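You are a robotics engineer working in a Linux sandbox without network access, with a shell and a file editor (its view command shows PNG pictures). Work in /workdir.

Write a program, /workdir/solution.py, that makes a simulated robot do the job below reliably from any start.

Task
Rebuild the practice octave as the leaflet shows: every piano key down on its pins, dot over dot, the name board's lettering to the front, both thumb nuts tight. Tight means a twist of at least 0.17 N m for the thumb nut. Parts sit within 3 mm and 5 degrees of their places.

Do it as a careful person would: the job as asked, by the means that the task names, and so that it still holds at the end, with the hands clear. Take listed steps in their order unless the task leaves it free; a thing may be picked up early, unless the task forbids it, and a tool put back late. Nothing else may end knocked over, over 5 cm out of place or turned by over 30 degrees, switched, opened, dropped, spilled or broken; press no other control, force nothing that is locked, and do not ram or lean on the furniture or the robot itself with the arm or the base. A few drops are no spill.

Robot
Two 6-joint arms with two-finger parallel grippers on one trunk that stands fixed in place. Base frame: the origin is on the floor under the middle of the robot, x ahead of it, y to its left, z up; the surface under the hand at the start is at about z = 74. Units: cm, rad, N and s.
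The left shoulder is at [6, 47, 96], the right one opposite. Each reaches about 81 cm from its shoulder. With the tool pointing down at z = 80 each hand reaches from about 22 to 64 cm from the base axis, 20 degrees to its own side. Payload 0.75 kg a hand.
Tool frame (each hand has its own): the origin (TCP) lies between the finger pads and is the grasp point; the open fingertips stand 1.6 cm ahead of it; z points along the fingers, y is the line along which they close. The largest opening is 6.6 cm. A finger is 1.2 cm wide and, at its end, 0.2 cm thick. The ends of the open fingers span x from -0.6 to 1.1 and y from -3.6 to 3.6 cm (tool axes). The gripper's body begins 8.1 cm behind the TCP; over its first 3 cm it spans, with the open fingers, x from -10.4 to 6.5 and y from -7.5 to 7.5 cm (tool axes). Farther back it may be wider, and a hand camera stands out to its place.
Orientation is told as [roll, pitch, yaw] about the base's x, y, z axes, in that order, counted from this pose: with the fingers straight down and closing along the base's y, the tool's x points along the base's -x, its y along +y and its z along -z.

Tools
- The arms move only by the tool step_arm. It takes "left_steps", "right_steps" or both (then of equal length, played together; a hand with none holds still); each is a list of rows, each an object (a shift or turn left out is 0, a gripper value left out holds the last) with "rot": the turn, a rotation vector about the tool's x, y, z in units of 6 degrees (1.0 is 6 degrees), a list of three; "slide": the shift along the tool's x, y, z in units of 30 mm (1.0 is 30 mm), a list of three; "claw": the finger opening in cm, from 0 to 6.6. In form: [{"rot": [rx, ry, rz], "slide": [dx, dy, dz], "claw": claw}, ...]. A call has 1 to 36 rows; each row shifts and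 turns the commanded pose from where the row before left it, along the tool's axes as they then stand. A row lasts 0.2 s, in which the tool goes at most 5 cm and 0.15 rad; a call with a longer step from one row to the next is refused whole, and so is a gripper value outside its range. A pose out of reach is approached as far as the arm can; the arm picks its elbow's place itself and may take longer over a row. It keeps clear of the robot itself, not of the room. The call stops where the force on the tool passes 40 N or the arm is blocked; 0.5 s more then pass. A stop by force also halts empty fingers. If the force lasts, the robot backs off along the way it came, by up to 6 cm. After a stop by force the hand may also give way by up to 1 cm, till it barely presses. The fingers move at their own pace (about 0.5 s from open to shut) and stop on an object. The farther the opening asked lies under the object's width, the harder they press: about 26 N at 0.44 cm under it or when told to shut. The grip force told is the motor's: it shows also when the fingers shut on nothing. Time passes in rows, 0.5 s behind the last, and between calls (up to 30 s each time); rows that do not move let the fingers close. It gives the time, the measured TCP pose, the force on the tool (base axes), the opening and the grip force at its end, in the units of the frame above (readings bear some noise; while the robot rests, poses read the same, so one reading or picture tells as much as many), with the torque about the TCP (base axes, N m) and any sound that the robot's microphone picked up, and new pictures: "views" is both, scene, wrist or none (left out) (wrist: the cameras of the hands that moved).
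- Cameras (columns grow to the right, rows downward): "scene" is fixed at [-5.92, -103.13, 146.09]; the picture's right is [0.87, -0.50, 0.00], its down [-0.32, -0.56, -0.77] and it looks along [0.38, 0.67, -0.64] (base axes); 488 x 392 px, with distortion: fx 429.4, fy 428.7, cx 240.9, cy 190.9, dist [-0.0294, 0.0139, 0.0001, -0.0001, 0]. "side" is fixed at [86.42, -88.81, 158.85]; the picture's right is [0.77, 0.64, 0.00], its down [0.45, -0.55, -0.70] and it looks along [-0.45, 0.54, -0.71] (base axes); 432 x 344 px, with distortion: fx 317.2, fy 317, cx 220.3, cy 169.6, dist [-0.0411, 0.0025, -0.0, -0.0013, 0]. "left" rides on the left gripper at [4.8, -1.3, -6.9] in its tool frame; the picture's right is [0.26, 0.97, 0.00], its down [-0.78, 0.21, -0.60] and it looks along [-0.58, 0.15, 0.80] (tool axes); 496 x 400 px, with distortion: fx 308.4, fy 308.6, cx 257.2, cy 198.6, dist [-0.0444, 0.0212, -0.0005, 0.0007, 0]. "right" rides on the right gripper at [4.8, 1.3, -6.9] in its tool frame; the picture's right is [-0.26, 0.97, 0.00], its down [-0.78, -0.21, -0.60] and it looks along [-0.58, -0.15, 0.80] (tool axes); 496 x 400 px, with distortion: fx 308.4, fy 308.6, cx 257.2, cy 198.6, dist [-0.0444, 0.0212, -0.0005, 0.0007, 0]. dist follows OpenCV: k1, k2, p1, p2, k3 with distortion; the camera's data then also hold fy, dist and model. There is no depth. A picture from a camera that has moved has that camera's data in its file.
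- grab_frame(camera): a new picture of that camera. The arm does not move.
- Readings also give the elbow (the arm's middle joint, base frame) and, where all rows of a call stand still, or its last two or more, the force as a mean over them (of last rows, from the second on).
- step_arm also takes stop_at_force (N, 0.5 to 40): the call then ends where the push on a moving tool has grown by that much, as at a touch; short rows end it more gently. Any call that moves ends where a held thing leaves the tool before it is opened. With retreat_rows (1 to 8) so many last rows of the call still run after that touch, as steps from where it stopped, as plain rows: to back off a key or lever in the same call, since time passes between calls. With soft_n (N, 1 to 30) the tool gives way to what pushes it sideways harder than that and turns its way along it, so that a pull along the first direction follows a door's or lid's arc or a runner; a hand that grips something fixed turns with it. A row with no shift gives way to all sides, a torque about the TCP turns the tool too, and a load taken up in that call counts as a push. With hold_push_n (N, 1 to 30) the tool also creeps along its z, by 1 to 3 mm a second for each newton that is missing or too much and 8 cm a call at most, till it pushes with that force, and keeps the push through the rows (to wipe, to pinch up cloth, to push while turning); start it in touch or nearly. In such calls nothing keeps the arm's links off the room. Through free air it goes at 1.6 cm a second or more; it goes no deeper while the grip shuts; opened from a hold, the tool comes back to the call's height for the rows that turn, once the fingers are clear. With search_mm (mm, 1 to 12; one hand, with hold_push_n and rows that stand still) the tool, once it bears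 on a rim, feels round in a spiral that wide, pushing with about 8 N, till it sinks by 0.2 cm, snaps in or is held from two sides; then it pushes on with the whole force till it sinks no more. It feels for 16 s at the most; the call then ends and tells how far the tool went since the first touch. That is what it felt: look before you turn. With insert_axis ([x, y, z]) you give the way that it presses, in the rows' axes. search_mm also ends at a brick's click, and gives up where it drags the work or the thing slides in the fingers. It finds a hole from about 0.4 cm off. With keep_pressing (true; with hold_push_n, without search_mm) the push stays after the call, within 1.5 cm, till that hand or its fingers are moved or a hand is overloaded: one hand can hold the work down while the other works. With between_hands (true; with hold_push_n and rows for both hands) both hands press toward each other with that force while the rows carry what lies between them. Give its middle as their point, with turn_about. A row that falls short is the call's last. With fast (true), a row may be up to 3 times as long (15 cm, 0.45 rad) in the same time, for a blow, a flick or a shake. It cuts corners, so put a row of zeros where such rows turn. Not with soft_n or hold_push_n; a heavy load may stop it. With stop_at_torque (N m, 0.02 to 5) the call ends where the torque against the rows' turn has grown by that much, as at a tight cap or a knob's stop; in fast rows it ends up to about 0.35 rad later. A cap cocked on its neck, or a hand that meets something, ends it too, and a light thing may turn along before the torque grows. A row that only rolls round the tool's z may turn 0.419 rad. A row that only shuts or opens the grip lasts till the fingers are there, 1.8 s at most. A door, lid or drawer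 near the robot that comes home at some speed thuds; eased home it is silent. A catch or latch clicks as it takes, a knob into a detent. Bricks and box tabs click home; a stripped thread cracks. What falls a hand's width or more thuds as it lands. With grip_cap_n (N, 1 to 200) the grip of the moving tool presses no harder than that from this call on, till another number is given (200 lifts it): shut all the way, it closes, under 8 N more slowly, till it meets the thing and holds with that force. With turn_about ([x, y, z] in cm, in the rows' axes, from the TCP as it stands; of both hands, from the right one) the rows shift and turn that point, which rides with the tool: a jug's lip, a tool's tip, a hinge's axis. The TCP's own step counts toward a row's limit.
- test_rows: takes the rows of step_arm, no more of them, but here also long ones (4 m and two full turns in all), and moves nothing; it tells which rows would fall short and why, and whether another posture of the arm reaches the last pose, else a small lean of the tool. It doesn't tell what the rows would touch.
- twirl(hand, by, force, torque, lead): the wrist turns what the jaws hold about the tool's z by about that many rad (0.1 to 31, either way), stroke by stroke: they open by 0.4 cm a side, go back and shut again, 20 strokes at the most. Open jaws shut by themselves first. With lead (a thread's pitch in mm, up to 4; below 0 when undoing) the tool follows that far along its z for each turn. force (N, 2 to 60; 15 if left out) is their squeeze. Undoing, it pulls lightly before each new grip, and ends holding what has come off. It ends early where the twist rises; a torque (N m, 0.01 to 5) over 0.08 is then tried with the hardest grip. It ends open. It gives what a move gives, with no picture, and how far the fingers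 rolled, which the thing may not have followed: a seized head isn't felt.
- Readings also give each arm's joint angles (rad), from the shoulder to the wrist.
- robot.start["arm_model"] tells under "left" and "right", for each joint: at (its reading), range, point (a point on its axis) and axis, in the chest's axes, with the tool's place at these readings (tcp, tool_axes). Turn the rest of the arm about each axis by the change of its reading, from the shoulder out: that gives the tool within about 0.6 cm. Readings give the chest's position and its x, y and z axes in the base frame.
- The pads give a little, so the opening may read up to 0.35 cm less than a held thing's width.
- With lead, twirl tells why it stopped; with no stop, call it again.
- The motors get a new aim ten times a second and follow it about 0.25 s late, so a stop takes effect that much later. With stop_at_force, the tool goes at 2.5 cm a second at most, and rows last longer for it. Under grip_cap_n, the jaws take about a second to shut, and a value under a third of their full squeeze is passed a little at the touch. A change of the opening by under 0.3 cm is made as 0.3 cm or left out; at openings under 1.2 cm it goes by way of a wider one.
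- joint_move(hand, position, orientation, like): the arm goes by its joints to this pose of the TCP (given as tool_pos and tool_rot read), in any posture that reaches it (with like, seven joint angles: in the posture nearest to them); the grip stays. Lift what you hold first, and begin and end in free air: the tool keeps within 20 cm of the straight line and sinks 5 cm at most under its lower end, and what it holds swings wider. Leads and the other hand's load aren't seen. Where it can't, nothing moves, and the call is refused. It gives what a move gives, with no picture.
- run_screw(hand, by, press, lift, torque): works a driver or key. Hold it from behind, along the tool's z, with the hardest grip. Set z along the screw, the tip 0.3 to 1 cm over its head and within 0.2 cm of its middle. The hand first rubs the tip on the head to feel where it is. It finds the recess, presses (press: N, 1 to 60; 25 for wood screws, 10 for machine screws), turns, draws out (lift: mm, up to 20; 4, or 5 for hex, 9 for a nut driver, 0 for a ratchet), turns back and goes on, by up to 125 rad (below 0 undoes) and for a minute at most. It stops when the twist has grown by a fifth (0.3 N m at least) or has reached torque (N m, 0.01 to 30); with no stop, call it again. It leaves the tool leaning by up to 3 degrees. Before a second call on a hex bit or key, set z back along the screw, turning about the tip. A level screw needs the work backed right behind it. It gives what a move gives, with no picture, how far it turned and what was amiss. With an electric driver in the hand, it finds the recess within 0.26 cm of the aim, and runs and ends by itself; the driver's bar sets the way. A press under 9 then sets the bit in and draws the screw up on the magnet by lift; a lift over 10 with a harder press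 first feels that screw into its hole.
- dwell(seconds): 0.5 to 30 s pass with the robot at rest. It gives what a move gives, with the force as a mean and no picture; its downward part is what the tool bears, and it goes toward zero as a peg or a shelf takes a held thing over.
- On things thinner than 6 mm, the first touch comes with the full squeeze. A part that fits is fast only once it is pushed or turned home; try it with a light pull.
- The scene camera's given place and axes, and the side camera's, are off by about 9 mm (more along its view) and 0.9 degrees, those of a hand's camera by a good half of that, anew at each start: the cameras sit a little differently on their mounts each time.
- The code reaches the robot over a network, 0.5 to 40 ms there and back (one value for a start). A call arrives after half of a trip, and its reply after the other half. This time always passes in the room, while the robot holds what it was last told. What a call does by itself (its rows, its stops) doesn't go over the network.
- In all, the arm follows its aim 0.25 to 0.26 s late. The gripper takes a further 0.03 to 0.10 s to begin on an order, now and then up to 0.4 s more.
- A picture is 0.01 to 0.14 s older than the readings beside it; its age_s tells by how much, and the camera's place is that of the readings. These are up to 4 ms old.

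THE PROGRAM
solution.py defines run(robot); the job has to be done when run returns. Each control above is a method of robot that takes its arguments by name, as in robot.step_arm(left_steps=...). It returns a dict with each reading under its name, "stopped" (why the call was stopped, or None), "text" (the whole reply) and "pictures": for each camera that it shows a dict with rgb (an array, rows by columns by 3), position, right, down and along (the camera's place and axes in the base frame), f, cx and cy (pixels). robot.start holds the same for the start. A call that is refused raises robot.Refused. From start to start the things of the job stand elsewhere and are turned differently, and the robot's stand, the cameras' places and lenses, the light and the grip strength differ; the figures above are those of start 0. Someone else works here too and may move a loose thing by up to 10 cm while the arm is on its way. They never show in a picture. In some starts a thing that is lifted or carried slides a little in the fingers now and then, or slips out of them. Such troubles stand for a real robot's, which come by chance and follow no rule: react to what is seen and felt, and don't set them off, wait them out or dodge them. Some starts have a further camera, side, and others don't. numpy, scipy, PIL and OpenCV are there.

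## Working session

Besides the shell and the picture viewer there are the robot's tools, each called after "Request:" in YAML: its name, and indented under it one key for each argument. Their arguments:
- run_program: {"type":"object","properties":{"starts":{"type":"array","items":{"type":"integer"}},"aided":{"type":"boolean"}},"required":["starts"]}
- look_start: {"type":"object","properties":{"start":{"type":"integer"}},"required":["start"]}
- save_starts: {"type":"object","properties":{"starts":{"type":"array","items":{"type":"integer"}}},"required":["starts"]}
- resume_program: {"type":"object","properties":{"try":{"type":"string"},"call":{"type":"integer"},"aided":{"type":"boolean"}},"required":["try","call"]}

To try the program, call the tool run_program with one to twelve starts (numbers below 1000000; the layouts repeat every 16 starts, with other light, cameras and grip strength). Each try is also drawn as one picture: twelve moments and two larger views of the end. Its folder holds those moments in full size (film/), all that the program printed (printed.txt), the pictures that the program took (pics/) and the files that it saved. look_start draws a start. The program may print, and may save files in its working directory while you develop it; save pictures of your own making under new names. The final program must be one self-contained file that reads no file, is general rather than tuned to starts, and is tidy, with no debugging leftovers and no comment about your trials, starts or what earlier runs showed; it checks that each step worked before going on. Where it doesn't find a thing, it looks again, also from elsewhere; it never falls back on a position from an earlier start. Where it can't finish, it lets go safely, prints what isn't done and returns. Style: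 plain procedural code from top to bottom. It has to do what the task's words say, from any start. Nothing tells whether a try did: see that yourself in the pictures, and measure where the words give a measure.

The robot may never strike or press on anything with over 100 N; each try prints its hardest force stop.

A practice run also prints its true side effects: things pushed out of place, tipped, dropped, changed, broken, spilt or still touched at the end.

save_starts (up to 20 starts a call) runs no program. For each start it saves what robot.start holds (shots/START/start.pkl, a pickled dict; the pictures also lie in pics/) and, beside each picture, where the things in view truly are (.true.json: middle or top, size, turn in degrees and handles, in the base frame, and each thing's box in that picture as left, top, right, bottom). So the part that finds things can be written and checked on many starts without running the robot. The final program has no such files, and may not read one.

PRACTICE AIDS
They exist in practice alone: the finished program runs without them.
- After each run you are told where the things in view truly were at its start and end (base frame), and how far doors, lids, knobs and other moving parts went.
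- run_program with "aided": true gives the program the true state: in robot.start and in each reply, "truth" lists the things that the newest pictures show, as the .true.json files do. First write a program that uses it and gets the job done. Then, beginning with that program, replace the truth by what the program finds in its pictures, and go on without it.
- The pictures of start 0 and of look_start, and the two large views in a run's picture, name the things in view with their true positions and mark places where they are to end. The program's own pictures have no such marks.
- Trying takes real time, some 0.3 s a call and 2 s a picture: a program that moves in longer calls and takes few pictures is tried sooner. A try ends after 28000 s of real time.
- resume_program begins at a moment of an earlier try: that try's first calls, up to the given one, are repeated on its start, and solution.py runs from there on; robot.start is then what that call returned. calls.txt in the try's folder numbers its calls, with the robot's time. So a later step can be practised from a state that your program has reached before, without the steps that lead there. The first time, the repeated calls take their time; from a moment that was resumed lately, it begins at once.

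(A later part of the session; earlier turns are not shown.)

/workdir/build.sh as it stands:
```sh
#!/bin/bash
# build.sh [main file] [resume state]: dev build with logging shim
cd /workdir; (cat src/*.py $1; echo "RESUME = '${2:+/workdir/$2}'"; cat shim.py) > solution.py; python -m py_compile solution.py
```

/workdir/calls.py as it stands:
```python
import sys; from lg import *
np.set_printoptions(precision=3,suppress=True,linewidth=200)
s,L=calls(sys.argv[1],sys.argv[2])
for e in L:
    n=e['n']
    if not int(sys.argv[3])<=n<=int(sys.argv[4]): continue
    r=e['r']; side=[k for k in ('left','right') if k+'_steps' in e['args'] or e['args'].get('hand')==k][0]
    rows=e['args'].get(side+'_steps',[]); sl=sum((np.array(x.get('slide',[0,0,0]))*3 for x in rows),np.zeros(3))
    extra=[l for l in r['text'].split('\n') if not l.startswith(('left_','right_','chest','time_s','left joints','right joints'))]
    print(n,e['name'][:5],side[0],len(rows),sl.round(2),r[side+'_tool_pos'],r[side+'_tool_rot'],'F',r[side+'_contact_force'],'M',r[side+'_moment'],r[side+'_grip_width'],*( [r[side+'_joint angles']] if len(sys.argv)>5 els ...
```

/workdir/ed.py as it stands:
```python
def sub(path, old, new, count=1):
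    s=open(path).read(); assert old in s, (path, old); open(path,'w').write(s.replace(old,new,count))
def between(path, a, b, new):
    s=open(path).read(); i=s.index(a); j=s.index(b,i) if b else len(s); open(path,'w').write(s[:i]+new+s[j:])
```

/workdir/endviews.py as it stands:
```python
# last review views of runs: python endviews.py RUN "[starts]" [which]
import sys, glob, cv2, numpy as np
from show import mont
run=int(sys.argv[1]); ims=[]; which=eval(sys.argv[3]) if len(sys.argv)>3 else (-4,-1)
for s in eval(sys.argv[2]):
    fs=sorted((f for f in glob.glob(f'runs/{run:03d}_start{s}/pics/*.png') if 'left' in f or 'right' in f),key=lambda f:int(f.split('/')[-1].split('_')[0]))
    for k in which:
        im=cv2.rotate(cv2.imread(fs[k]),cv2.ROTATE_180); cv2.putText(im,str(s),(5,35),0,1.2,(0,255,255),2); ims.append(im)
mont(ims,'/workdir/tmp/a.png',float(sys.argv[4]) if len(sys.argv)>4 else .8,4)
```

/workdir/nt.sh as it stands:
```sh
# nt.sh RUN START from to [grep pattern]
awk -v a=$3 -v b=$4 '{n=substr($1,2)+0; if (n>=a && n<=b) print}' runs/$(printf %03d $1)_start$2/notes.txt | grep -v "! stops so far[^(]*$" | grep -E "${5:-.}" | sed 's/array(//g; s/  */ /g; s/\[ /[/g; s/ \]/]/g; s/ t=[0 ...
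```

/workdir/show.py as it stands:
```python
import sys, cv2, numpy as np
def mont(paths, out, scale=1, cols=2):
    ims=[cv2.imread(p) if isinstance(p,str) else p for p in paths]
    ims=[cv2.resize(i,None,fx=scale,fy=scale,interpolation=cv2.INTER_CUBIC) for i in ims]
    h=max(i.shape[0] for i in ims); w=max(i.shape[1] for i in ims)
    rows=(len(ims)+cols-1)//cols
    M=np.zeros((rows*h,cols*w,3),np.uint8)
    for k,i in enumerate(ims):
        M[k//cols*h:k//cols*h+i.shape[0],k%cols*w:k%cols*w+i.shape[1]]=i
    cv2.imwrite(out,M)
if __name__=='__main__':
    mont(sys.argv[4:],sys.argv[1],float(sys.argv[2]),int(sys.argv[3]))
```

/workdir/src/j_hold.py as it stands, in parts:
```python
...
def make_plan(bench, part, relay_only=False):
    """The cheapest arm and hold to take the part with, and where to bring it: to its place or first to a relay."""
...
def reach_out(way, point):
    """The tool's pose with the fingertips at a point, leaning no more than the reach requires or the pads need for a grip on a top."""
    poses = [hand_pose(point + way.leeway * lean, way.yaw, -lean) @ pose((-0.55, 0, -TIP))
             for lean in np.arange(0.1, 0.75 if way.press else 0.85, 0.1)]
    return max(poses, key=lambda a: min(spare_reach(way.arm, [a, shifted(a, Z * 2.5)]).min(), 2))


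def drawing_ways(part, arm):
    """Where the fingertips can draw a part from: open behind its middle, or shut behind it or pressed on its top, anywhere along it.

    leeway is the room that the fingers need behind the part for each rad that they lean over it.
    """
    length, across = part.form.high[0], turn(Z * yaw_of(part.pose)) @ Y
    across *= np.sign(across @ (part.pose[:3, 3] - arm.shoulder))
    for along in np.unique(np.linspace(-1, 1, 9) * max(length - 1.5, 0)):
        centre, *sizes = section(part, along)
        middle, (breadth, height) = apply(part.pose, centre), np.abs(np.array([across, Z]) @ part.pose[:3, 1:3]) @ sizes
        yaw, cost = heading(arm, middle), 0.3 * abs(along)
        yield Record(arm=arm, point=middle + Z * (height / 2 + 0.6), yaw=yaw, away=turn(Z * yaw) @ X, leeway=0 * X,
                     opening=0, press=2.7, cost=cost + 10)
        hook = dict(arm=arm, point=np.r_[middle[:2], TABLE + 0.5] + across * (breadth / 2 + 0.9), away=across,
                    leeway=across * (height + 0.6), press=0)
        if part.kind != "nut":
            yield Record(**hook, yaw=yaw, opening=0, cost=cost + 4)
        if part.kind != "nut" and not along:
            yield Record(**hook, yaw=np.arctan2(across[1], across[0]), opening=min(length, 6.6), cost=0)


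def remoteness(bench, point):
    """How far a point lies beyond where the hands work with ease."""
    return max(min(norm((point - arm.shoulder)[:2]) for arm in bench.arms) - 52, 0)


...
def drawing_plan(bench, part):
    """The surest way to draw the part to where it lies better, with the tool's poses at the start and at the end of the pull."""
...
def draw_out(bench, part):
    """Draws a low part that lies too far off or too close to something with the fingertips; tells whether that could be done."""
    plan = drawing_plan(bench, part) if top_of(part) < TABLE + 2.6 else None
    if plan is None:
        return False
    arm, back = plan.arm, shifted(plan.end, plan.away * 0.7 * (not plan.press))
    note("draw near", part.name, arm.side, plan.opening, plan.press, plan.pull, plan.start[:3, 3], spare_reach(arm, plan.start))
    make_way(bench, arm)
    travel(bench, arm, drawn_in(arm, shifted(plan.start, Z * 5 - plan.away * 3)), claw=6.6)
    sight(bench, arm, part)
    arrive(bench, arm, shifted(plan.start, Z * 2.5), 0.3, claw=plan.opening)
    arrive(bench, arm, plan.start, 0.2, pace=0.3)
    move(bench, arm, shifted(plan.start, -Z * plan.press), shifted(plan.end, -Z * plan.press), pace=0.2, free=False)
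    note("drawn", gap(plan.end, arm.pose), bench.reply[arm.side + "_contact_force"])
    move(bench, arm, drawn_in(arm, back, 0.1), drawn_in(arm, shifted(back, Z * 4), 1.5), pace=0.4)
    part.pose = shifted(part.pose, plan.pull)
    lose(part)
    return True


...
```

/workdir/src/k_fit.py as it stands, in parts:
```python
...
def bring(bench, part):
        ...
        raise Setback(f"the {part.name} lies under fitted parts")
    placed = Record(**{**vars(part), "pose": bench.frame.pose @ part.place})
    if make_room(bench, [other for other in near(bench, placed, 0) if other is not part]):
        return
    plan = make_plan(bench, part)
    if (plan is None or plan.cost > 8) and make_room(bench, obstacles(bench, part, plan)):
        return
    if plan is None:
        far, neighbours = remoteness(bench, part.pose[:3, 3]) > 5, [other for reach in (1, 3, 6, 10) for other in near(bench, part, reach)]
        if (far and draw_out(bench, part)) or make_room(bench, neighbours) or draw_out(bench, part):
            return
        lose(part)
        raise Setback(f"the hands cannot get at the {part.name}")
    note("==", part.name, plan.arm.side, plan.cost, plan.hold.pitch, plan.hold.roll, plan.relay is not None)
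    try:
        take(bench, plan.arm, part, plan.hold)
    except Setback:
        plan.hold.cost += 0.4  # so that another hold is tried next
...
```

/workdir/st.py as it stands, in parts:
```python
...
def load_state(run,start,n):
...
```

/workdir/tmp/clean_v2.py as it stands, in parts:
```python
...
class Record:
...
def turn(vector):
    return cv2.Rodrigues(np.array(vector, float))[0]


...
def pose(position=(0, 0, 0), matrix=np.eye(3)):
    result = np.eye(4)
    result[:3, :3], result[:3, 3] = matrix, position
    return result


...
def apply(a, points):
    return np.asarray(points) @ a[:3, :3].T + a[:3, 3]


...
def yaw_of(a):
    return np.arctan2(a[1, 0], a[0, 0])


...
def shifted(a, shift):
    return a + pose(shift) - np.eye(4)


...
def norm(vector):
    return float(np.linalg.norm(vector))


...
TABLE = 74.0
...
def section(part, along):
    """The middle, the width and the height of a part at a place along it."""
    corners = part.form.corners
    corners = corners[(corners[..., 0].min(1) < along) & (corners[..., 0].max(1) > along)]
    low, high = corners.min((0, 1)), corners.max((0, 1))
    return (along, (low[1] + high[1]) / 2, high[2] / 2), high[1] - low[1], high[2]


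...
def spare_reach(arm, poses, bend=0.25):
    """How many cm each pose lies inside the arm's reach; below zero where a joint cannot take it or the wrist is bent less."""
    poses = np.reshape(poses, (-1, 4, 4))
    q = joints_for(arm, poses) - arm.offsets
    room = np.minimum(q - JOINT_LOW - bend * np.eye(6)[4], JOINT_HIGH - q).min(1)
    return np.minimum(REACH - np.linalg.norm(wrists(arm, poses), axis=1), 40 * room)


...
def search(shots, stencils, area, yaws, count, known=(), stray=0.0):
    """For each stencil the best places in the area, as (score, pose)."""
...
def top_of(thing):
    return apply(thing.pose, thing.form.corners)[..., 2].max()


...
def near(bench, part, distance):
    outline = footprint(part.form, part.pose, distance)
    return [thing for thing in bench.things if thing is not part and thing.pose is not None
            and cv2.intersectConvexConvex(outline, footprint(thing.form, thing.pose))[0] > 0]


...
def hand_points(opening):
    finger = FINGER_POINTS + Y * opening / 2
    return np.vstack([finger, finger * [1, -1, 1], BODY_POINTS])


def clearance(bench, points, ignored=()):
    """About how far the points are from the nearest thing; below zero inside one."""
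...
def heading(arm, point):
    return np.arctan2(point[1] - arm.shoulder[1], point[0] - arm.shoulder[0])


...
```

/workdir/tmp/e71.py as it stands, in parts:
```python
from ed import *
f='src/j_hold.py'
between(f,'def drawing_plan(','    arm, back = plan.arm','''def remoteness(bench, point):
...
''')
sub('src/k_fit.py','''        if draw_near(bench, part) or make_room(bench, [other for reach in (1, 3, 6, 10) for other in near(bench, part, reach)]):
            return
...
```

```bash
cd /workdir; cat > tmp/e72.py <<'EOF'
from ed import *
f='src/j_hold.py'
between(f,'def drawing_ways(','def remoteness(','''def drawing_ways(part, arm):
    """Where the fingertips can draw a part from: open behind its middle, or shut behind it or on its top, anywhere along it.

    leeway is the room that the fingers need behind the part for each rad that they lean over it.
    press is how much lower they aim to bear on its top: the more, the farther the arm is stretched, since it is softer there.
    """
    length, across = part.form.high[0], turn(Z * yaw_of(part.pose)) @ Y
    across *= np.sign(across @ (part.pose[:3, 3] - arm.shoulder))
    for along in np.linspace(-1, 1, 9) * (length - 1.5):
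        centre, *sizes = section(part, along)
        middle, (breadth, height) = apply(part.pose, centre), np.abs(np.array([across, Z]) @ part.pose[:3, 1:3]) @ sizes
        yaw, cost = heading(arm, middle), 0.3 * abs(along)
        hook = dict(arm=arm, point=np.r_[middle[:2], TABLE + 0.5] + across * (breadth / 2 + 0.9), away=across,
                    leeway=across * (height + 0.6), press=0)
        if not along:
            yield Record(**hook, yaw=np.arctan2(across[1], across[0]), opening=min(length, 6.6), cost=0)
        yield Record(**hook, yaw=yaw, opening=0, cost=cost + 4)
        yield Record(arm=arm, point=middle + Z * (height / 2 + 0.6), away=turn(Z * yaw) @ X, leeway=0 * X,
                     press=0.5 + (norm((middle - arm.shoulder)[:2]) / 46) ** 2, yaw=yaw, opening=0, cost=cost + 10)


''')
sub(f,"if top_of(part) < TABLE + 2.6 else None","if top_of(part) < TABLE + 2.6 and part.kind != \"nut\" else None")
sub(f,'"""The tool\'s pose with the fingertips at a point, leaning no more than the reach requires or the pads need for a grip on a top."""','"""The tool\'s pose with the fingertips at a point, leaning no more than the reach requires; on a top the pads must still touch."""')
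sub('src/k_fit.py','''        far, neighbours = remoteness(bench, part.pose[:3, 3]) > 5, [other for reach in (1, 3, 6, 10) for other in near(bench, part, reach)]
''','''        far = remoteness(bench, part.pose[:3, 3]) > 5
        neighbours = [other for reach in (1, 3, 6, 10) for other in near(bench, part, reach)]
''')
EOF
python - < tmp/e72.py; python final.py tmp/clean_v2.py; python chk.py tmp/clean_v2.py; awk 'length>140' tmp/clean_v2.py; sed -n '/^def reach_out/,/^def lay_aside/p' src/j_hold.py | tail -52
cat > tmp/t12.py <<'EOF'
from st import *
import dev,re
for run,st in ((33,157),(33,161),(36,173),(31,141),(30,125)):
    n=int(re.search(r'\[(\d+) [^\]]*\] draw near rail',open(glob.glob(f'runs/{run:03d}_start{st}/notes.txt')[0]).read())[1])
    k=max(x for x in (int(f.split('_')[-1][:-4]) for f in glob.glob(f'runs/{run:03d}_start{st}/state_*')) if x<=n)
    try: bench=load_state(run,st,k)
    except Exception as e: print(run,st,e); continue
    p=bench.parts[17]; t=time.time()
    w=drawing_plan(bench,p); print(st,p.pose[:2,3],w.arm.side,w.opening,w.press,w.pull,w.start[:3,3],spare_reach(w.arm,w.start),clearance(bench,apply(w.start,hand_points(w.opening))),round(time.time()-t,1),remoteness(bench,p.pose[:3,3]))
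    p.pose=shifted(p.pose,w.pull); pl=make_plan(bench,p); print('   then',pl and (pl.cost,pl.hold.pitch,pl.hold.roll,pl.relay is not None))
EOF
python - < tmp/t12.py
```

```text
unused []
def best_pull(bench, part, way):
    """The free pull after which the part lies best, near the hands and clear of other things; gives the gain and the pull."""
    def plight(pull):
        return 0.5 * remoteness(bench, points.mean(0) + pull) - 2 * min(clearance(bench, points + pull, [part]), 2) + 0.02 * norm(pull)

    points, table, pulls = apply(part.pose, part_points(part)), inland(bench), [0 * X]
    moving = np.vstack([points, apply(way.start, hand_points(way.opening))])
    for angle in np.arange(16) * np.pi / 8 if way.press else (0, 0.2, -0.2, 0.4, -0.4):
        line = turn(Z * angle) @ -way.away
        for length in range(1, 12 if way.opening or way.press else 8):
            if clearance(bench, moving + line * (length + 0.8), [part]) < 0.3 + 0.03 * length:
                break
            pulls += [line * length] * bool(length > 2 and table[cells_at(points.mean(0) + line * length)])
    pull = min(pulls, key=plight)
    return plight(0 * X) - plight(pull), pull


def drawing_plan(bench, part):
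    """The surest way to draw the part to where it lies better, with the tool's poses at the start and at the end of the pull."""
    ways = [way for arm in bench.arms for way in drawing_ways(part, arm)]
    for way in ways:
        way.start = reach_out(way, way.point)
    for way in sorted(ways, key=lambda way: way.cost + strain(way.arm, way.start)[0]):
        if spare_reach(way.arm, way.start)[0] > -0.3 and clearance(bench, apply(way.start, hand_points(way.opening)), [part]) > 0.2:
            gain, way.pull = best_pull(bench, part, way)
            way.end = reach_out(way, way.point + way.pull - way.away * 0.8)
            if gain > 1 and spare_reach(way.arm, way.end)[0] > -0.3:
                return way
    return None


def draw_out(bench, part):
    """Draws a low part that lies too far off or too close to something with the fingertips; tells whether that could be done."""
    plan = drawing_plan(bench, part) if top_of(part) < TABLE + 2.6 and part.kind != "nut" else None
    if plan is None:
        return False
    arm, back = plan.arm, shifted(plan.end, plan.away * 0.7 * (not plan.press))
    note("draw near", part.name, arm.side, plan.opening, plan.press, plan.pull, plan.start[:3, 3], spare_reach(arm, plan.start))
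    make_way(bench, arm)
    travel(bench, arm, drawn_in(arm, shifted(plan.start, Z * 5 - plan.away * 3)), claw=6.6)
    sight(bench, arm, part)
    arrive(bench, arm, shifted(plan.start, Z * 2.5), 0.3, claw=plan.opening)
    arrive(bench, arm, plan.start, 0.2, pace=0.3)
    move(bench, arm, shifted(plan.start, -Z * plan.press), shifted(plan.end, -Z * plan.press), pace=0.2, free=False)
    note("drawn", gap(plan.end, arm.pose), bench.reply[arm.side + "_contact_force"])
    move(bench, arm, drawn_in(arm, back, 0.1), drawn_in(arm, shifted(back, Z * 4), 1.5), pace=0.4)
    part.pose = shifted(part.pose, plan.pull)
    lose(part)
    return True


def lay_aside(bench, part, plan):
157 [ 74.721 -41.119] right 6.6 0 [-10.185  -4.155   0.   ] [ 77.15 -41.15  76.03] [1.197] 0.3803579591508879 0.1 16.972637729794627
   then (np.float64(1.2216105534700703), -0.2, 0, False)
161 [ 66.138 -15.857] right 6.6 0 [-5.877 -3.803  0.   ] [ 68.53  -15.436  76.03 ] [2.571] 0.38033735206925035 0.1 15.70960075161723
   then (np.float64(2.3538161689025205), -0.45, 0, False)
173 [ 74.848 -40.934] right 6.6 0 [-10.156  -4.225   0.   ] [ 77.276 -40.948  76.03 ] [0.913] 0.380370511821144 0.1 17.12420983413284
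   then (np.float64(0.865398904430833), 0.15, 0, False)
141 [ 74.593 -41.151] right 6.6 0 [-10.18   -4.167   0.   ] [ 77.022 -41.179  76.03 ] [1.361] 0.3803703428325236 0.1 16.84114661518265
   then (np.float64(0.7529029034516105), -0.2, 0, False)
125 [ 74.436 -41.064] right 6.6 0 [-10.178  -4.172   0.   ] [ 76.865 -41.091  76.03 ] [1.046] 0.38036000649792645 0.1 16.70244649087813
   then (np.float64(0.7582520114224742), -0.2, 0, False)
```

```bash
cd /workdir; ./build.sh main.py; rm -rf tmp/src_v42; cp -r src tmp/src_v42
```

```text
(no output)
```

Request:
run_program:
  starts: [175,176,177,178,179,180,181,182,184,189,190]

```text
start 175: the program ran to its end; ended at 2083 s after 957 calls; force stops 0; side effects: none; picture: runs/042_start175/film.png
truly, at the start (base frame, cm): red dot piano key middle [33.8, -37.2, 74.9], turned -90.0 degrees; orange dot piano key middle [34.0, 15.8, 74.9], turned -89.0 degrees; yellow dot piano key middle [32.9, -46.1, 74.9], turned -94.0 degrees; green dot piano key middle [29.8, 2.5, 74.9], turned -94.0 degrees; teal dot piano key middle [33.0, 27.5, 74.9], turned -90.0 degrees; blue dot piano key middle [31.6, -58.4, 74.9], turned -90.0 degrees; purple dot piano key middle [31.7, 10.2, 74.9], turned -90.0 degrees; pink dot piano key middle [32.5, -41.3, 74.9], turned -89.0 degrees; black piano key middle [35.5, 22.2, 75.5], turned 89.0 degrees; black piano key middle [34.4, 6.8, 75.5], turned -90.0 degrees; black piano key middle [42.1, -30.6, 75.5], turned -92.0 degrees; black piano key middle [29.7, -52.5, 75.5], turned -88.0 degrees; black piano key middle [31.0, 36.0, 75.5], turned -62.0 degrees; cheek block middle [58.2, -24.7, 76.2], turned -5.0 degrees; cheek block middle [63.4, -37.4, 76.2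], turned 177.0 degrees; front strip middle [56.6, 11.1, 75.1], turned -82.0 degrees
truly, at the end (base frame, cm): red dot piano key middle [38.0, -8.5, 77.8], turned -90.0 degrees; orange dot piano key middle [38.0, -10.9, 77.8], turned -90.0 degrees; yellow dot piano key middle [38.0, -13.2, 77.8], turned -90.0 degrees; green dot piano key middle [38.1, -15.5, 77.8], turned -90.0 degrees; teal dot piano key middle [38.1, -17.9, 77.8], turned -90.0 degrees; blue dot piano key middle [38.0, -20.3, 77.8], turned -90.0 degrees; purple dot piano key middle [38.0, -22.6, 77.8], turned -90.0 degrees; pink dot piano key middle [38.0, -24.9, 77.8], turned -90.0 degrees; black piano key middle [40.4, -12.3, 78.4], turned -90.0 degrees; black piano key middle [40.4, -16.4, 78.4], turned -90.0 degrees; black piano key middle [40.3, -19.1, 78.4], turned -90.0 degrees; black piano key middle [40.4, -21.8, 78.4], turned -90.0 degrees; black piano key middle [40.3, -9.5, 78.4], turned -90.0 degrees; cheek block middle [31.0, -6.0, 77.9], turned -90.0 degrees; cheek block middle [31.0, -27.5, 77.9], turned -90.0 degrees; front strip middle [24.2, -16.8, 76.8], turned -90.0 degrees
Setback: the orange key is not where it was.
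Setback: the teal key slipped out of the hand.
Setback: the cheek block slipped out of the hand.
Setback: the thumb nut slipped out of the hand.
The octave is rebuilt and both thumb nuts are tight.

start 176: the program ran to its end; ended at 1924 s after 908 calls; force stops 0; side effects: none; picture: runs/042_start176/film.png
truly, at the start (base frame, cm): red dot piano key middle [34.3, -47.0, 74.9], turned -85.0 degrees; orange dot piano key middle [37.2, 6.7, 74.9], turned -91.0 degrees; yellow dot piano key middle [32.8, -57.8, 74.9], turned -92.0 degrees; green dot piano key middle [33.0, -7.0, 74.9], turned -89.0 degrees; teal dot piano key middle [33.5, 16.4, 74.9], turned -92.0 degrees; blue dot piano key middle [33.9, -71.8, 74.9], turned -61.0 degrees; purple dot piano key middle [29.0, 0.6, 74.9], turned -91.0 degrees; pink dot piano key middle [34.5, -52.1, 74.9], turned -90.0 degrees; black piano key middle [36.6, 11.0, 75.5], turned -90.0 degrees; black piano key middle [34.3, -3.2, 75.5], turned -90.0 degrees; black piano key middle [34.1, -39.8, 75.5], turned -89.0 degrees; black piano key middle [36.0, -62.2, 75.5], turned -90.0 degrees; black piano key middle [34.1, 22.9, 75.5], turned -80.0 degrees; cheek block middle [54.9, -34.6, 76.2], turned 14.0 degrees; cheek block middle [62.0, -51.5, 76.2], turned 170.0 degrees; front strip middle [58.0, -2.3, 75.1], turned -88.0 degrees
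truly, at the end (base frame, cm): red dot piano key middle [36.9, -16.7, 77.8], turned -90.0 degrees; orange dot piano key middle [36.8, -19.1, 77.8], turned -90.0 degrees; yellow dot piano key middle [36.9, -21.5, 77.8], turned -90.0 degrees; green dot piano key middle [37.0, -23.8, 77.8], turned -90.0 degrees; teal dot piano key middle [37.0, -26.2, 77.8], turned -90.0 degrees; blue dot piano key middle [36.8, -28.5, 77.8], turned -90.0 degrees; purple dot piano key middle [36.9, -30.8, 77.8], turned -90.0 degrees; pink dot piano key middle [36.9, -33.2, 77.8], turned -90.0 degrees; black piano key middle [39.3, -20.5, 78.4], turned -90.0 degrees; black piano key middle [39.2, -24.6, 78.4], turned -90.0 degrees; black piano key middle [39.2, -27.3, 78.4], turned -90.0 degrees; black piano key middle [39.3, -30.0, 78.4], turned -90.0 degrees; black piano key middle [39.2, -17.7, 78.4], turned -89.0 degrees; cheek block middle [29.9, -14.2, 77.9], turned -90.0 degrees; cheek block middle [29.9, -35.7, 77.9], turned -90.0 degrees; front strip middle [23.1, -25.0, 76.8], turned 90.0 degrees
Setback: the orange key is not where it was.
Setback: the hand met something.
The octave is rebuilt and both thumb nuts are tight.

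start 177: the program ran to its end; ended at 1958 s after 899 calls; force stops 0; side effects: none; picture: runs/042_start177/film.png
truly, at the start (base frame, cm): red dot piano key middle [34.9, -36.5, 74.9], turned -86.0 degrees; orange dot piano key middle [37.0, 16.3, 74.9], turned -90.0 degrees; yellow dot piano key middle [38.2, -47.7, 74.9], turned -82.0 degrees; green dot piano key middle [40.9, -0.1, 74.9], turned -91.0 degrees; teal dot piano key middle [35.6, 28.2, 74.9], turned -90.0 degrees; blue dot piano key middle [42.1, -61.2, 74.9], turned -91.0 degrees; purple dot piano key middle [36.6, 11.8, 74.9], turned -87.0 degrees; pink dot piano key middle [38.1, -41.7, 74.9], turned -92.0 degrees; black piano key middle [37.5, 23.3, 75.5], turned -83.0 degrees; black piano key middle [38.6, 6.0, 75.5], turned -89.0 degrees; black piano key middle [41.9, -31.7, 75.5], turned -88.0 degrees; black piano key middle [44.7, -54.6, 75.5], turned 89.0 degrees; black piano key middle [36.4, 33.2, 75.5], turned -84.0 degrees; cheek block middle [67.6, 6.5, 76.2], turned 164.0 degrees; cheek block middle [58.3, -28.8, 76.2], turned 161.0 degrees; front strip middle [56.0, 17.0, 75.1], turned -91.0 degrees
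truly, at the end (base frame, cm): red dot piano key middle [37.8, -7.8, 77.8], turned -91.0 degrees; orange dot piano key middle [37.8, -10.1, 77.8], turned -91.0 degrees; yellow dot piano key middle [37.7, -12.5, 77.8], turned -90.0 degrees; green dot piano key middle [37.8, -14.9, 77.8], turned -91.0 degrees; teal dot piano key middle [37.8, -17.2, 77.8], turned -91.0 degrees; blue dot piano key middle [37.6, -19.5, 77.8], turned -90.0 degrees; purple dot piano key middle [37.7, -21.9, 77.8], turned -91.0 degrees; pink dot piano key middle [37.7, -24.2, 77.8], turned -90.0 degrees; black piano key middle [40.1, -11.6, 78.4], turned -90.0 degrees; black piano key middle [40.0, -15.7, 78.4], turned -90.0 degrees; black piano key middle [40.0, -18.4, 78.4], turned -91.0 degrees; black piano key middle [39.9, -21.1, 78.4], turned -91.0 degrees; black piano key middle [40.1, -8.8, 78.4], turned -90.0 degrees; cheek block middle [30.8, -5.2, 77.9], turned -91.0 degrees; cheek block middle [30.6, -26.7, 77.9], turned -90.0 degrees; front strip middle [23.9, -16.0, 76.8], turned -90.0 degrees
Setback: the black key slipped out of the hand.
The octave is rebuilt and both thumb nuts are tight.

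start 178: the program ran to its end; ended at 1833 s after 854 calls; force stops 0; side effects: none; picture: runs/042_start178/film.png
truly, at the start (base frame, cm): red dot piano key middle [34.1, -37.5, 74.9], turned -93.0 degrees; orange dot piano key middle [36.7, 17.9, 74.9], turned -93.0 degrees; yellow dot piano key middle [43.2, -46.2, 74.9], turned -89.0 degrees; green dot piano key middle [38.0, 1.5, 74.9], turned -84.0 degrees; teal dot piano key middle [39.2, 26.7, 74.9], turned -87.0 degrees; blue dot piano key middle [38.0, -57.5, 74.9], turned -90.0 degrees; purple dot piano key middle [37.4, 11.8, 74.9], turned -91.0 degrees; pink dot piano key middle [35.9, -42.0, 74.9], turned -91.0 degrees; black piano key middle [37.3, 21.9, 75.5], turned -90.0 degrees; black piano key middle [39.4, 6.8, 75.5], turned -90.0 degrees; black piano key middle [36.5, -33.3, 75.5], turned -90.0 degrees; black piano key middle [32.3, -51.0, 75.5], turned -90.0 degrees; black piano key middle [32.9, 34.9, 75.5], turned -94.0 degrees; cheek block middle [61.7, -20.7, 76.2], turned -158.0 degrees; cheek block middle [60.3, -4.4, 76.2], turned 35.0 degrees; front strip middle [68.1, 25.9, 75.1], turned 69.0 degrees
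truly, at the end (base frame, cm): red dot piano key middle [37.9, -7.9, 77.8], turned -91.0 degrees; orange dot piano key middle [37.8, -10.3, 77.8], turned -91.0 degrees; yellow dot piano key middle [37.8, -12.6, 77.8], turned -91.0 degrees; green dot piano key middle [37.9, -14.9, 77.8], turned -91.0 degrees; teal dot piano key middle [37.8, -17.3, 77.8], turned -91.0 degrees; blue dot piano key middle [37.6, -19.6, 77.8], turned -91.0 degrees; purple dot piano key middle [37.6, -22.0, 77.8], turned -91.0 degrees; pink dot piano key middle [37.5, -24.3, 77.8], turned -91.0 degrees; black piano key middle [40.1, -11.7, 78.4], turned -91.0 degrees; black piano key middle [40.1, -15.8, 78.4], turned -91.0 degrees; black piano key middle [40.0, -18.5, 78.4], turned -91.0 degrees; black piano key middle [40.0, -21.2, 78.4], turned -91.0 degrees; black piano key middle [40.1, -8.8, 78.4], turned -91.0 degrees; cheek block middle [30.5, -26.8, 77.9], turned -91.0 degrees; cheek block middle [30.8, -5.2, 77.9], turned -91.0 degrees; front strip middle [24.0, -15.9, 76.8], turned 89.0 degrees
Setback: the purple key is not where it was.
The octave is rebuilt and both thumb nuts are tight.

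start 179: the program ran to its end; ended at 1789 s after 832 calls; force stops 0; side effects: none; picture: runs/042_start179/film.png
truly, at the start (base frame, cm): red dot piano key middle [37.3, -35.9, 74.9], turned -86.0 degrees; orange dot piano key middle [41.6, 16.7, 74.9], turned -90.0 degrees; yellow dot piano key middle [40.7, -46.2, 74.9], turned -85.0 degrees; green dot piano key middle [41.1, 1.2, 74.9], turned -91.0 degrees; teal dot piano key middle [43.6, 27.3, 74.9], turned -96.0 degrees; blue dot piano key middle [46.2, -57.6, 74.9], turned -92.0 degrees; purple dot piano key middle [35.4, 11.7, 74.9], turned -94.0 degrees; pink dot piano key middle [35.1, -40.7, 74.9], turned -90.0 degrees; black piano key middle [39.3, 22.3, 75.5], turned -88.0 degrees; black piano key middle [45.2, 5.9, 75.5], turned -94.0 degrees; black piano key middle [39.0, -30.6, 75.5], turned -95.0 degrees; black piano key middle [38.0, -51.8, 75.5], turned -95.0 degrees; black piano key middle [44.1, 36.0, 75.5], turned -79.0 degrees; cheek block middle [61.6, -8.2, 76.2], turned 85.0 degrees; cheek block middle [61.5, -24.7, 76.2], turned 78.0 degrees; front strip middle [68.3, 20.4, 75.1], turned -64.0 degrees
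truly, at the end (base frame, cm): red dot piano key middle [38.1, -8.5, 77.8], turned -91.0 degrees; orange dot piano key middle [38.1, -10.9, 77.8], turned -91.0 degrees; yellow dot piano key middle [38.1, -13.3, 77.8], turned -90.0 degrees; green dot piano key middle [38.2, -15.6, 77.8], turned -90.0 degrees; teal dot piano key middle [38.2, -18.0, 77.8], turned -91.0 degrees; blue dot piano key middle [38.0, -20.3, 77.8], turned -90.0 degrees; purple dot piano key middle [38.0, -22.6, 77.8], turned -91.0 degrees; pink dot piano key middle [38.0, -25.0, 77.8], turned -91.0 degrees; black piano key middle [40.4, -12.4, 78.4], turned -90.0 degrees; black piano key middle [40.4, -16.5, 78.4], turned -91.0 degrees; black piano key middle [40.4, -19.1, 78.4], turned -91.0 degrees; black piano key middle [40.4, -21.8, 78.4], turned -90.0 degrees; black piano key middle [40.6, -9.5, 78.4], turned -91.0 degrees; cheek block middle [31.1, -6.0, 77.9], turned -90.0 degrees; cheek block middle [31.1, -27.4, 77.9], turned -90.0 degrees; front strip middle [24.4, -16.7, 76.8], turned 90.0 degrees
The octave is rebuilt and both thumb nuts are tight.

start 180: the program ran to its end; ended at 1662 s after 789 calls; force stops 0; side effects: none; picture: runs/042_start180/film.png
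truly, at the start (base frame, cm): red dot piano key middle [36.6, -25.3, 74.9], turned -90.0 degrees; orange dot piano key middle [39.3, 27.3, 74.9], turned -89.0 degrees; yellow dot piano key middle [40.0, -36.8, 74.9], turned -93.0 degrees; green dot piano key middle [34.8, 12.0, 74.9], turned -94.0 degrees; teal dot piano key middle [38.4, 38.0, 74.9], turned -91.0 degrees; blue dot piano key middle [37.6, -49.1, 74.9], turned -80.0 degrees; purple dot piano key middle [33.8, 21.0, 74.9], turned -87.0 degrees; pink dot piano key middle [34.8, -30.8, 74.9], turned -92.0 degrees; black piano key middle [38.5, 33.2, 75.5], turned -97.0 degrees; black piano key middle [39.4, 16.8, 75.5], turned -90.0 degrees; black piano key middle [33.4, -20.9, 75.5], turned -88.0 degrees; black piano key middle [31.4, -42.6, 75.5], turned -92.0 degrees; black piano key middle [38.8, 45.7, 75.5], turned 98.0 degrees; cheek block middle [63.6, 0.6, 76.2], turned 47.0 degrees; cheek block middle [61.8, -14.8, 76.2], turned -4.0 degrees; front strip middle [58.3, 22.7, 75.1], turned -93.0 degrees
truly, at the end (base frame, cm): red dot piano key middle [38.1, 4.1, 77.8], turned -90.0 degrees; orange dot piano key middle [38.1, 1.8, 77.8], turned -90.0 degrees; yellow dot piano key middle [38.1, -0.5, 77.8], turned -90.0 degrees; green dot piano key middle [38.3, -2.9, 77.8], turned -90.0 degrees; teal dot piano key middle [38.3, -5.3, 77.8], turned -90.0 degrees; blue dot piano key middle [38.2, -7.6, 77.8], turned -90.0 degrees; purple dot piano key middle [38.1, -9.9, 77.8], turned -90.0 degrees; pink dot piano key middle [38.3, -12.3, 77.8], turned -90.0 degrees; black piano key middle [40.4, 0.4, 78.4], turned -89.0 degrees; black piano key middle [40.5, -3.7, 78.4], turned -90.0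 degrees; black piano key middle [40.6, -6.4, 78.4], turned -90.0 degrees; black piano key middle [40.5, -9.1, 78.4], turned -90.0 degrees; black piano key middle [40.5, 3.2, 78.4], turned -90.0 degrees; cheek block middle [31.1, 6.6, 77.9], turned -90.0 degrees; cheek block middle [31.2, -14.8, 77.9], turned -90.0 degrees; front strip middle [24.4, -4.2, 76.8], turned -90.0 degrees
The octave is rebuilt and both thumb nuts are tight.

start 181: the program ran to its end; ended at 1865 s after 890 calls; force stops 0; side effects: none; picture: runs/042_start181/film.png
truly, at the start (base frame, cm): red dot piano key middle [38.8, -35.6, 74.9], turned -88.0 degrees; orange dot piano key middle [39.6, 15.7, 74.9], turned -90.0 degrees; yellow dot piano key middle [37.4, -46.0, 74.9], turned -88.0 degrees; green dot piano key middle [39.4, 2.4, 74.9], turned -86.0 degrees; teal dot piano key middle [35.9, 27.5, 74.9], turned -96.0 degrees; blue dot piano key middle [34.8, -55.8, 74.9], turned -89.0 degrees; purple dot piano key middle [38.0, 11.8, 74.9], turned -90.0 degrees; pink dot piano key middle [37.5, -40.7, 74.9], turned -90.0 degrees; black piano key middle [38.4, 21.4, 75.5], turned -84.0 degrees; black piano key middle [41.0, 6.7, 75.5], turned -89.0 degrees; black piano key middle [47.8, -30.2, 75.5], turned -87.0 degrees; black piano key middle [39.4, -51.4, 75.5], turned -87.0 degrees; black piano key middle [46.6, 35.0, 75.5], turned -83.0 degrees; cheek block middle [62.6, -6.4, 76.2], turned -151.0 degrees; cheek block middle [63.6, -21.1, 76.2], turned 48.0 degrees; front strip middle [55.6, 17.3, 75.1], turned -86.0 degrees
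truly, at the end (base frame, cm): red dot piano key middle [37.8, -9.3, 77.8], turned -92.0 degrees; orange dot piano key middle [37.7, -11.6, 77.8], turned -92.0 degrees; yellow dot piano key middle [37.7, -14.0, 77.8], turned -92.0 degrees; green dot piano key middle [37.7, -16.3, 77.8], turned -92.0 degrees; teal dot piano key middle [37.6, -18.7, 77.8], turned -92.0 degrees; blue dot piano key middle [37.4, -21.0, 77.8], turned -92.0 degrees; purple dot piano key middle [37.2, -23.3, 77.8], turned -92.0 degrees; pink dot piano key middle [37.2, -25.7, 77.8], turned -92.0 degrees; black piano key middle [40.1, -13.1, 78.4], turned -92.0 degrees; black piano key middle [39.9, -17.3, 78.4], turned -92.0 degrees; black piano key middle [39.9, -20.0, 78.4], turned -92.0 degrees; black piano key middle [39.8, -22.6, 78.4], turned -92.0 degrees; black piano key middle [40.1, -10.3, 78.4], turned -92.0 degrees; cheek block middle [31.0, -6.5, 77.9], turned -92.0 degrees; cheek block middle [30.1, -28.0, 77.9], turned -92.0 degrees; front strip middle [23.8, -17.0, 76.8], turned -92.0 degrees
The octave is rebuilt and both thumb nuts are tight.

start 182: the program ran to its end; ended at 1724 s after 838 calls; force stops 0; side effects: none; picture: runs/042_start182/film.png
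truly, at the start (base frame, cm): red dot piano key middle [34.6, -36.8, 74.9], turned -96.0 degrees; orange dot piano key middle [37.4, 18.1, 74.9], turned -89.0 degrees; yellow dot piano key middle [37.2, -48.2, 74.9], turned -91.0 degrees; green dot piano key middle [36.5, 0.9, 74.9], turned -91.0 degrees; teal dot piano key middle [38.0, 27.5, 74.9], turned -90.0 degrees; blue dot piano key middle [39.5, -57.3, 74.9], turned -94.0 degrees; purple dot piano key middle [41.1, 11.0, 74.9], turned -88.0 degrees; pink dot piano key middle [35.8, -42.3, 74.9], turned -91.0 degrees; black piano key middle [38.7, 23.0, 75.5], turned -91.0 degrees; black piano key middle [39.2, 5.7, 75.5], turned -83.0 degrees; black piano key middle [44.6, -30.0, 75.5], turned -89.0 degrees; black piano key middle [39.5, -52.0, 75.5], turned -91.0 degrees; black piano key middle [50.8, 32.6, 75.5], turned -96.0 degrees; cheek block middle [62.0, -9.3, 76.2], turned 22.0 degrees; cheek block middle [67.5, -51.8, 76.2], turned -80.0 degrees; front strip middle [32.8, 39.3, 75.1], turned 179.0 degrees
truly, at the end (base frame, cm): red dot piano key middle [37.7, -8.0, 77.8], turned -91.0 degrees; orange dot piano key middle [37.6, -10.4, 77.8], turned -91.0 degrees; yellow dot piano key middle [37.6, -12.8, 77.8], turned -91.0 degrees; green dot piano key middle [37.6, -15.1, 77.8], turned -91.0 degrees; teal dot piano key middle [37.6, -17.4, 77.8], turned -91.0 degrees; blue dot piano key middle [37.4, -19.8, 77.8], turned -91.0 degrees; purple dot piano key middle [37.3, -22.1, 77.8], turned -91.0 degrees; pink dot piano key middle [37.3, -24.5, 77.8], turned -91.0 degrees; black piano key middle [40.0, -11.8, 78.4], turned -91.0 degrees; black piano key middle [39.9, -16.0, 78.4],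 turned -91.0 degrees; black piano key middle [39.8, -18.7, 78.4], turned -91.0 degrees; black piano key middle [39.7, -21.4, 78.4], turned -92.0 degrees; black piano key middle [39.9, -9.0, 78.4], turned -91.0 degrees; cheek block middle [30.7, -5.4, 77.9], turned -91.0 degrees; cheek block middle [30.3, -26.8, 77.9], turned -91.0 degrees; front strip middle [23.7, -16.0, 76.8], turned -91.0 degrees
The octave is rebuilt and both thumb nuts are tight.

start 184: the program ran to its end; ended at 1840 s after 902 calls; force stops 0; side effects: none; picture: runs/042_start184/film.png
truly, at the start (base frame, cm): red dot piano key middle [40.0, -36.8, 74.9], turned -91.0 degrees; orange dot piano key middle [39.3, 16.1, 74.9], turned -88.0 degrees; yellow dot piano key middle [39.0, -47.5, 74.9], turned -91.0 degrees; green dot piano key middle [34.9, 3.0, 74.9], turned -92.0 degrees; teal dot piano key middle [35.7, 27.3, 74.9], turned -89.0 degrees; blue dot piano key middle [34.7, -61.7, 74.9], turned -105.0 degrees; purple dot piano key middle [38.0, 11.8, 74.9], turned -90.0 degrees; pink dot piano key middle [42.2, -42.0, 74.9], turned -87.0 degrees; black piano key middle [36.9, 21.8, 75.5], turned -88.0 degrees; black piano key middle [39.0, 7.4, 75.5], turned -87.0 degrees; black piano key middle [37.2, -32.1, 75.5], turned -94.0 degrees; black piano key middle [36.1, -52.3, 75.5], turned -85.0 degrees; black piano key middle [41.0, 34.4, 75.5], turned -77.0 degrees; cheek block middle [63.1, -5.9, 76.2], turned -109.0 degrees; cheek block middle [63.6, -28.3, 76.2], turned 30.0 degrees; front strip middle [54.7, 15.3, 75.1], turned -91.0 degrees
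truly, at the end (base frame, cm): red dot piano key middle [38.2, -8.7, 77.8], turned -91.0 degrees; orange dot piano key middle [38.0, -11.0, 77.8], turned -91.0 degrees; yellow dot piano key middle [38.1, -13.4, 77.8], turned -91.0 degrees; green dot piano key middle [38.1, -15.7, 77.8], turned -91.0 degrees; teal dot piano key middle [38.1, -18.1, 77.8], turned -91.0 degrees; blue dot piano key middle [37.9, -20.4, 77.8], turned -91.0 degrees; purple dot piano key middle [37.9, -22.7, 77.8], turned -90.0 degrees; pink dot piano key middle [38.0, -25.1, 77.8], turned -91.0 degrees; black piano key middle [40.4, -12.5, 78.4], turned -91.0 degrees; black piano key middle [40.3, -16.6, 78.4], turned -91.0 degrees; black piano key middle [40.4, -19.2, 78.4], turned -91.0 degrees; black piano key middle [40.3, -21.9, 78.4], turned -91.0 degrees; black piano key middle [40.4, -9.6, 78.4], turned -91.0 degrees; cheek block middle [31.2, -6.1, 77.9], turned -90.0 degrees; cheek block middle [30.9, -27.5, 77.9], turned -91.0 degrees; front strip middle [24.2, -16.7, 76.8], turned -91.0 degrees
Setback: the teal key is not where it was.
The octave is rebuilt and both thumb nuts are tight.

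start 189: the program ran to its end; ended at 2159 s after 1025 calls; force stops 0; side effects: none; picture: runs/042_start189/film.png
truly, at the start (base frame, cm): red dot piano key middle [39.8, -26.6, 74.9], turned -92.0 degrees; orange dot piano key middle [40.3, 27.4, 74.9], turned -89.0 degrees; yellow dot piano key middle [42.7, -37.4, 74.9], turned -89.0 degrees; green dot piano key middle [40.4, 11.3, 74.9], turned -89.0 degrees; teal dot piano key middle [39.8, 37.4, 74.9], turned -86.0 degrees; blue dot piano key middle [48.1, -50.0, 74.9], turned -92.0 degrees; purple dot piano key middle [43.8, 21.6, 74.9], turned -87.0 degrees; pink dot piano key middle [41.3, -32.1, 74.9], turned -95.0 degrees; black piano key middle [45.1, 31.6, 75.5], turned -91.0 degrees; black piano key middle [46.6, 16.9, 75.5], turned -90.0 degrees; black piano key middle [51.3, -20.7, 75.5], turned -94.0 degrees; black piano key middle [41.9, -43.4, 75.5], turned 82.0 degrees; black piano key middle [44.5, 44.1, 75.5], turned -103.0 degrees; cheek block middle [71.0, 15.1, 76.2], turned -166.0 degrees; cheek block middle [68.3, -6.9, 76.2], turned -65.0 degrees; front strip middle [60.7, 22.4, 75.1], turned -89.0 degrees
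truly, at the end (base frame, cm): red dot piano key middle [41.9, 6.8, 77.8], turned -87.0 degrees; orange dot piano key middle [42.0, 4.5, 77.8], turned -88.0 degrees; yellow dot piano key middle [42.1, 2.1, 77.8], turned -88.0 degrees; green dot piano key middle [42.4, -0.2, 77.8], turned -88.0 degrees; teal dot piano key middle [42.5, -2.5, 77.8], turned -88.0 degrees; blue dot piano key middle [42.4, -4.9, 77.8], turned -88.0 degrees; purple dot piano key middle [42.5, -7.2, 77.8], turned -88.0 degrees; pink dot piano key middle [42.6, -9.6, 77.8], turned -88.0 degrees; black piano key middle [44.4, 3.2, 78.4], turned -87.0 degrees; black piano key middle [44.7, -0.9, 78.4], turned -87.0 degrees; black piano key middle [44.7, -3.6, 78.4], turned -88.0 degrees; black piano key middle [44.8, -6.3, 78.4], turned -88.0 degrees; black piano key middle [44.3, 6.0, 78.4], turned -87.0 degrees; cheek block middle [34.8, 9.0, 77.9], turned -87.0 degrees; cheek block middle [35.8, -12.4, 77.9], turned -88.0 degrees; front strip middle [28.5, -2.0, 76.8], turned 93.0 degrees
Setback: the cheek block is not where it was.
Setback: the thumb nut slipped out of the hand.
The octave is rebuilt and both thumb nuts are tight.

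start 190: the program ran to its end; ended at 1851 s after 867 calls; force stops 0; side effects: none; picture: runs/042_start190/film.png
truly, at the start (base frame, cm): red dot piano key middle [38.6, -35.9, 74.9], turned -91.0 degrees; orange dot piano key middle [42.2, 17.5, 74.9], turned -90.0 degrees; yellow dot piano key middle [39.1, -47.6, 74.9], turned -86.0 degrees; green dot piano key middle [34.3, 1.1, 74.9], turned -88.0 degrees; teal dot piano key middle [40.2, 27.3, 74.9], turned -97.0 degrees; blue dot piano key middle [39.7, -59.6, 74.9], turned -74.0 degrees; purple dot piano key middle [42.0, 12.0, 74.9], turned 92.0 degrees; pink dot piano key middle [39.9, -41.7, 74.9], turned -85.0 degrees; black piano key middle [39.8, 21.7, 75.5], turned -92.0 degrees; black piano key middle [38.3, 7.5, 75.5], turned -93.0 degrees; black piano key middle [34.3, -29.3, 75.5], turned -90.0 degrees; black piano key middle [38.8, -52.2, 75.5], turned -88.0 degrees; black piano key middle [46.1, 37.3, 75.5], turned 99.0 degrees; cheek block middle [62.4, -4.8, 76.2], turned 98.0 degrees; cheek block middle [78.6, -42.4, 76.2], turned 169.0 degrees; front strip middle [68.6, 12.4, 75.1], turned -89.0 degrees
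truly, at the end (base frame, cm): red dot piano key middle [38.3, -8.6, 77.8], turned -91.0 degrees; orange dot piano key middle [38.1, -11.0, 77.8], turned -91.0 degrees; yellow dot piano key middle [38.2, -13.3, 77.8], turned -91.0 degrees; green dot piano key middle [38.2, -15.7, 77.8], turned -91.0 degrees; teal dot piano key middle [38.2, -18.0, 77.8], turned -91.0 degrees; blue dot piano key middle [38.0, -20.4, 77.8], turned -91.0 degrees; purple dot piano key middle [38.0, -22.7, 77.8], turned -91.0 degrees; pink dot piano key middle [37.9, -25.1, 77.8], turned -91.0 degrees; black piano key middle [40.5, -12.4, 78.4], turned -91.0 degrees; black piano key middle [40.4, -16.5, 78.4], turned -91.0 degrees; black piano key middle [40.3, -19.3, 78.4], turned -91.0 degrees; black piano key middle [40.4, -21.9, 78.4], turned -91.0 degrees; black piano key middle [40.5, -9.6, 78.4], turned -91.0 degrees; cheek block middle [31.3, -6.0, 77.9], turned -91.0 degrees; cheek block middle [30.9, -27.5, 77.9], turned -91.0 degrees; front strip middle [24.3, -16.7, 76.8], turned -91.0 degrees
Setback: the pink key is not where it was.
The octave is rebuilt and both thumb nuts are tight.
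```

```bash
cd /workdir; python endviews.py 42 "[175,176,177,178,179,180,181,182,184,189,190]" "(-2,)" 0.85; for s in 175 176 177 178 179 180 181 182 184 189 190; do echo -n "$s: "; awk '/\] tight/{n=substr($1,2)+0; if (n>last+1) printf " |"; printf " %s",$4; last=n} END{print ""}' runs/042_start$s/notes.txt; done; n=$(grep "met something" runs/042_start176/notes.txt | sed 's/\[\([0-9]*\).*/\1/'); W=190 ./nt.sh 42 176 $((n-12)) $((n+8)); python calls.py 42 176 $((n-4)) $n | cut -c1-170; grep -h "draw" runs/042_*/notes.txt | sed 's/  */ /g'
```

```text
175:  | 0.23 0.28 0.32 0.36 0.39 | 0.19 0.2 0.26 0.41 0.41
176:  | 0.27 0.25 0.31 0.26 0.24 0.21 | 0.24 0.36 0.36 0.4
177:  | 0.23 0.23 0.3 0.42 0.28 0.45 | 0.29 0.38 0.4
178:  | 0.31 0.32 0.36 0.33 0.34 0.33 | 0.32 0.33 0.29 0.29 0.23
179:  | 0.25 0.25 0.32 0.3 0.24 0.28 | 0.25 0.27 0.27 0.29 0.36 0.31 0.28 0.29
180:  | 0.33 0.33 0.3 0.29 0.38 0.35 0.38 | 0.25 0.29 0.34 0.38 0.37
181:  | 0.29 0.36 0.38 | 0.26 0.45 0.45
182:  | 0.25 0.25 0.26 0.29 0.27 0.27 0.23 | 0.23 0.35 0.28 0.32 0.32 | 0.13 0.2 0.29 0.24 0.36 0.34 0.28 0.35
184:  | 0.18 0.2 0.21 0.22 0.23 0.21 0.22 0.22 | 0.2 0.21 0.15 0.15 -0.03 | 0.2 0.23 0.1 -0.03 0.02 | 0.18 0.15 0.18 0.15 0.07 | 0.18 0.18 0.14 0.18 0.11 | 0.2 0.2 0.22 0.14 0.12 -0.02 | 0.29 0.47 | 0.36 0.24 0.25 0.27 0.16
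189:  | 0.2 0.21 0.18 0.11 0.06 | 0.16 0.23 0.26 0.35 0.34 0.34 0.37 0.36 0.34 0.32 | 0.23 0.36 0.4
190:  | 0.24 0.23 0.3 0.37 0.27 0.24 0.29 | 0.31 0.36 0.22 0.33 0.17
[386] inspect 0.4 0.37 93.0 0.49 975.0 [0.026 -0.015 -0.058 0.002 -0.003 -0.002] [0.084 -0.035 0.125 0.003 -0. 0.002]
[386] hover [0.076 -0.08 3.347 0. -0.006 -0.] 0.1
[387] down [-0.049 0.001 2.214 -0.002 0. -0.] [2.5, 0.6, -1.0]
[388] down [0.064 -0.023 1.254 -0. -0. 0.003] [0.3, -0.3, -1.3]
[389] inspect 0.57 0.58 90.0 0.43 863.0 [-0.039 0.024 0.069 0.009 0.005 -0.002] [0.092 -0.036 0.105 0.004 -0.001 0.003]
[389] threaded [0.021 0.024 1.34 0.007 0.004 0.001] [-0.2, -1.0, -0.4]
[393] checked 0.44 0.43 100.0 [-0.004 0.069 0.009 0.017 -0.002 -0.008] [-0.015 0.032] 0 right [0.023 -0.134 -0.139 0. 0.005 -0.002]
[393] dot black key None
[393] checkpoint 244 MB
[393] == black key right 2.22 0.15 0 True
[395] sight black key right 0.51 0.51 275.0 [0.039 0.023 -0. -0. -0. -0.01] [-0.11 -0.155 0.068 -0.004 0.005 0.002]
[397] sight black key right 0.56 0.55 314.0 [-0.024 -0.021 0. -0. 0. 0.003] [-0.089 -0.14 0.023 -0.006 0.003 -0.001]
[398] SETBACK the hand met something
[398] checkpoint 244 MB
[399] == black key right 2.31 0 0 True
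[401] sight black key right 0.48 0.47 249.0 [0.042 0.036 -0. -0. -0. 0.007] [0.028 -0.047 0.144 -0.001 0.001 -0.002]
[403] sight black key right 0.51 0.5 292.0 [-0.029 -0.029 -0. -0. -0. -0.004] [-0.007 -0.073 0.079 0.002 0.001 -0.002]
[405] gripped 1.0 [-0.045 0.06 0. -0. 0. -0.003]
394 step_ r 31 [10.54 -3.24  5.82] [32.98, -39.84, 83.07] [0.035, 0.143, -3.044] F [-3.8, -0.8, -2.4] M [0.08, -0.28, 0.06] 6.58
395 step_ r 1 [0. 0. 0.] [33.0, -39.84, 83.08] [0.035, 0.145, -3.044] F [-3.3, -1.6, -2.3] M [0.03, -0.24, 0.06] 6.58
396 step_ r 5 [-0.04 -0.3   4.98] [33.81, -39.5, 78.16] [0.024, 0.148, -3.044] F [-1.7, 0.4, -2.3] M [0.03, -0.12, 0.03] 2.88
397 step_ r 1 [0. 0. 0.] [33.81, -39.5, 78.16] [0.024, 0.15, -3.045] F [-0.7, 0.0, -2.6] M [0.03, -0.12, 0.04] 2.88
398 step_ r 5 [-0.11 -0.02  1.92] [34.16, -39.54, 76.88] [0.028, 0.162, -3.025] F [-13.1, -3.5, 20.1] M [0.89, -1.01, 0.51] 2.8
[660 t=1322] draw near rail right 6.6 0 [-5.045 -3.247 0. ] [ 68.723 -15.475 76.03 ] [2.266]
[665 t=1338] drawn [ 0.226 0.337 0.671 0.005 -0.008 0.006] [11.9, 5.2, 4.6]
[644 t=1223] draw near rail right 6.6 0 [-10.186 -4.152 0. ] [ 77.237 -40.901 76.03 ] [0.961]
[650 t=1243] drawn [ 0.036 0.045 -0.016 0.004 0.001 0.001] [14.7, 0.3, -0.3]
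```

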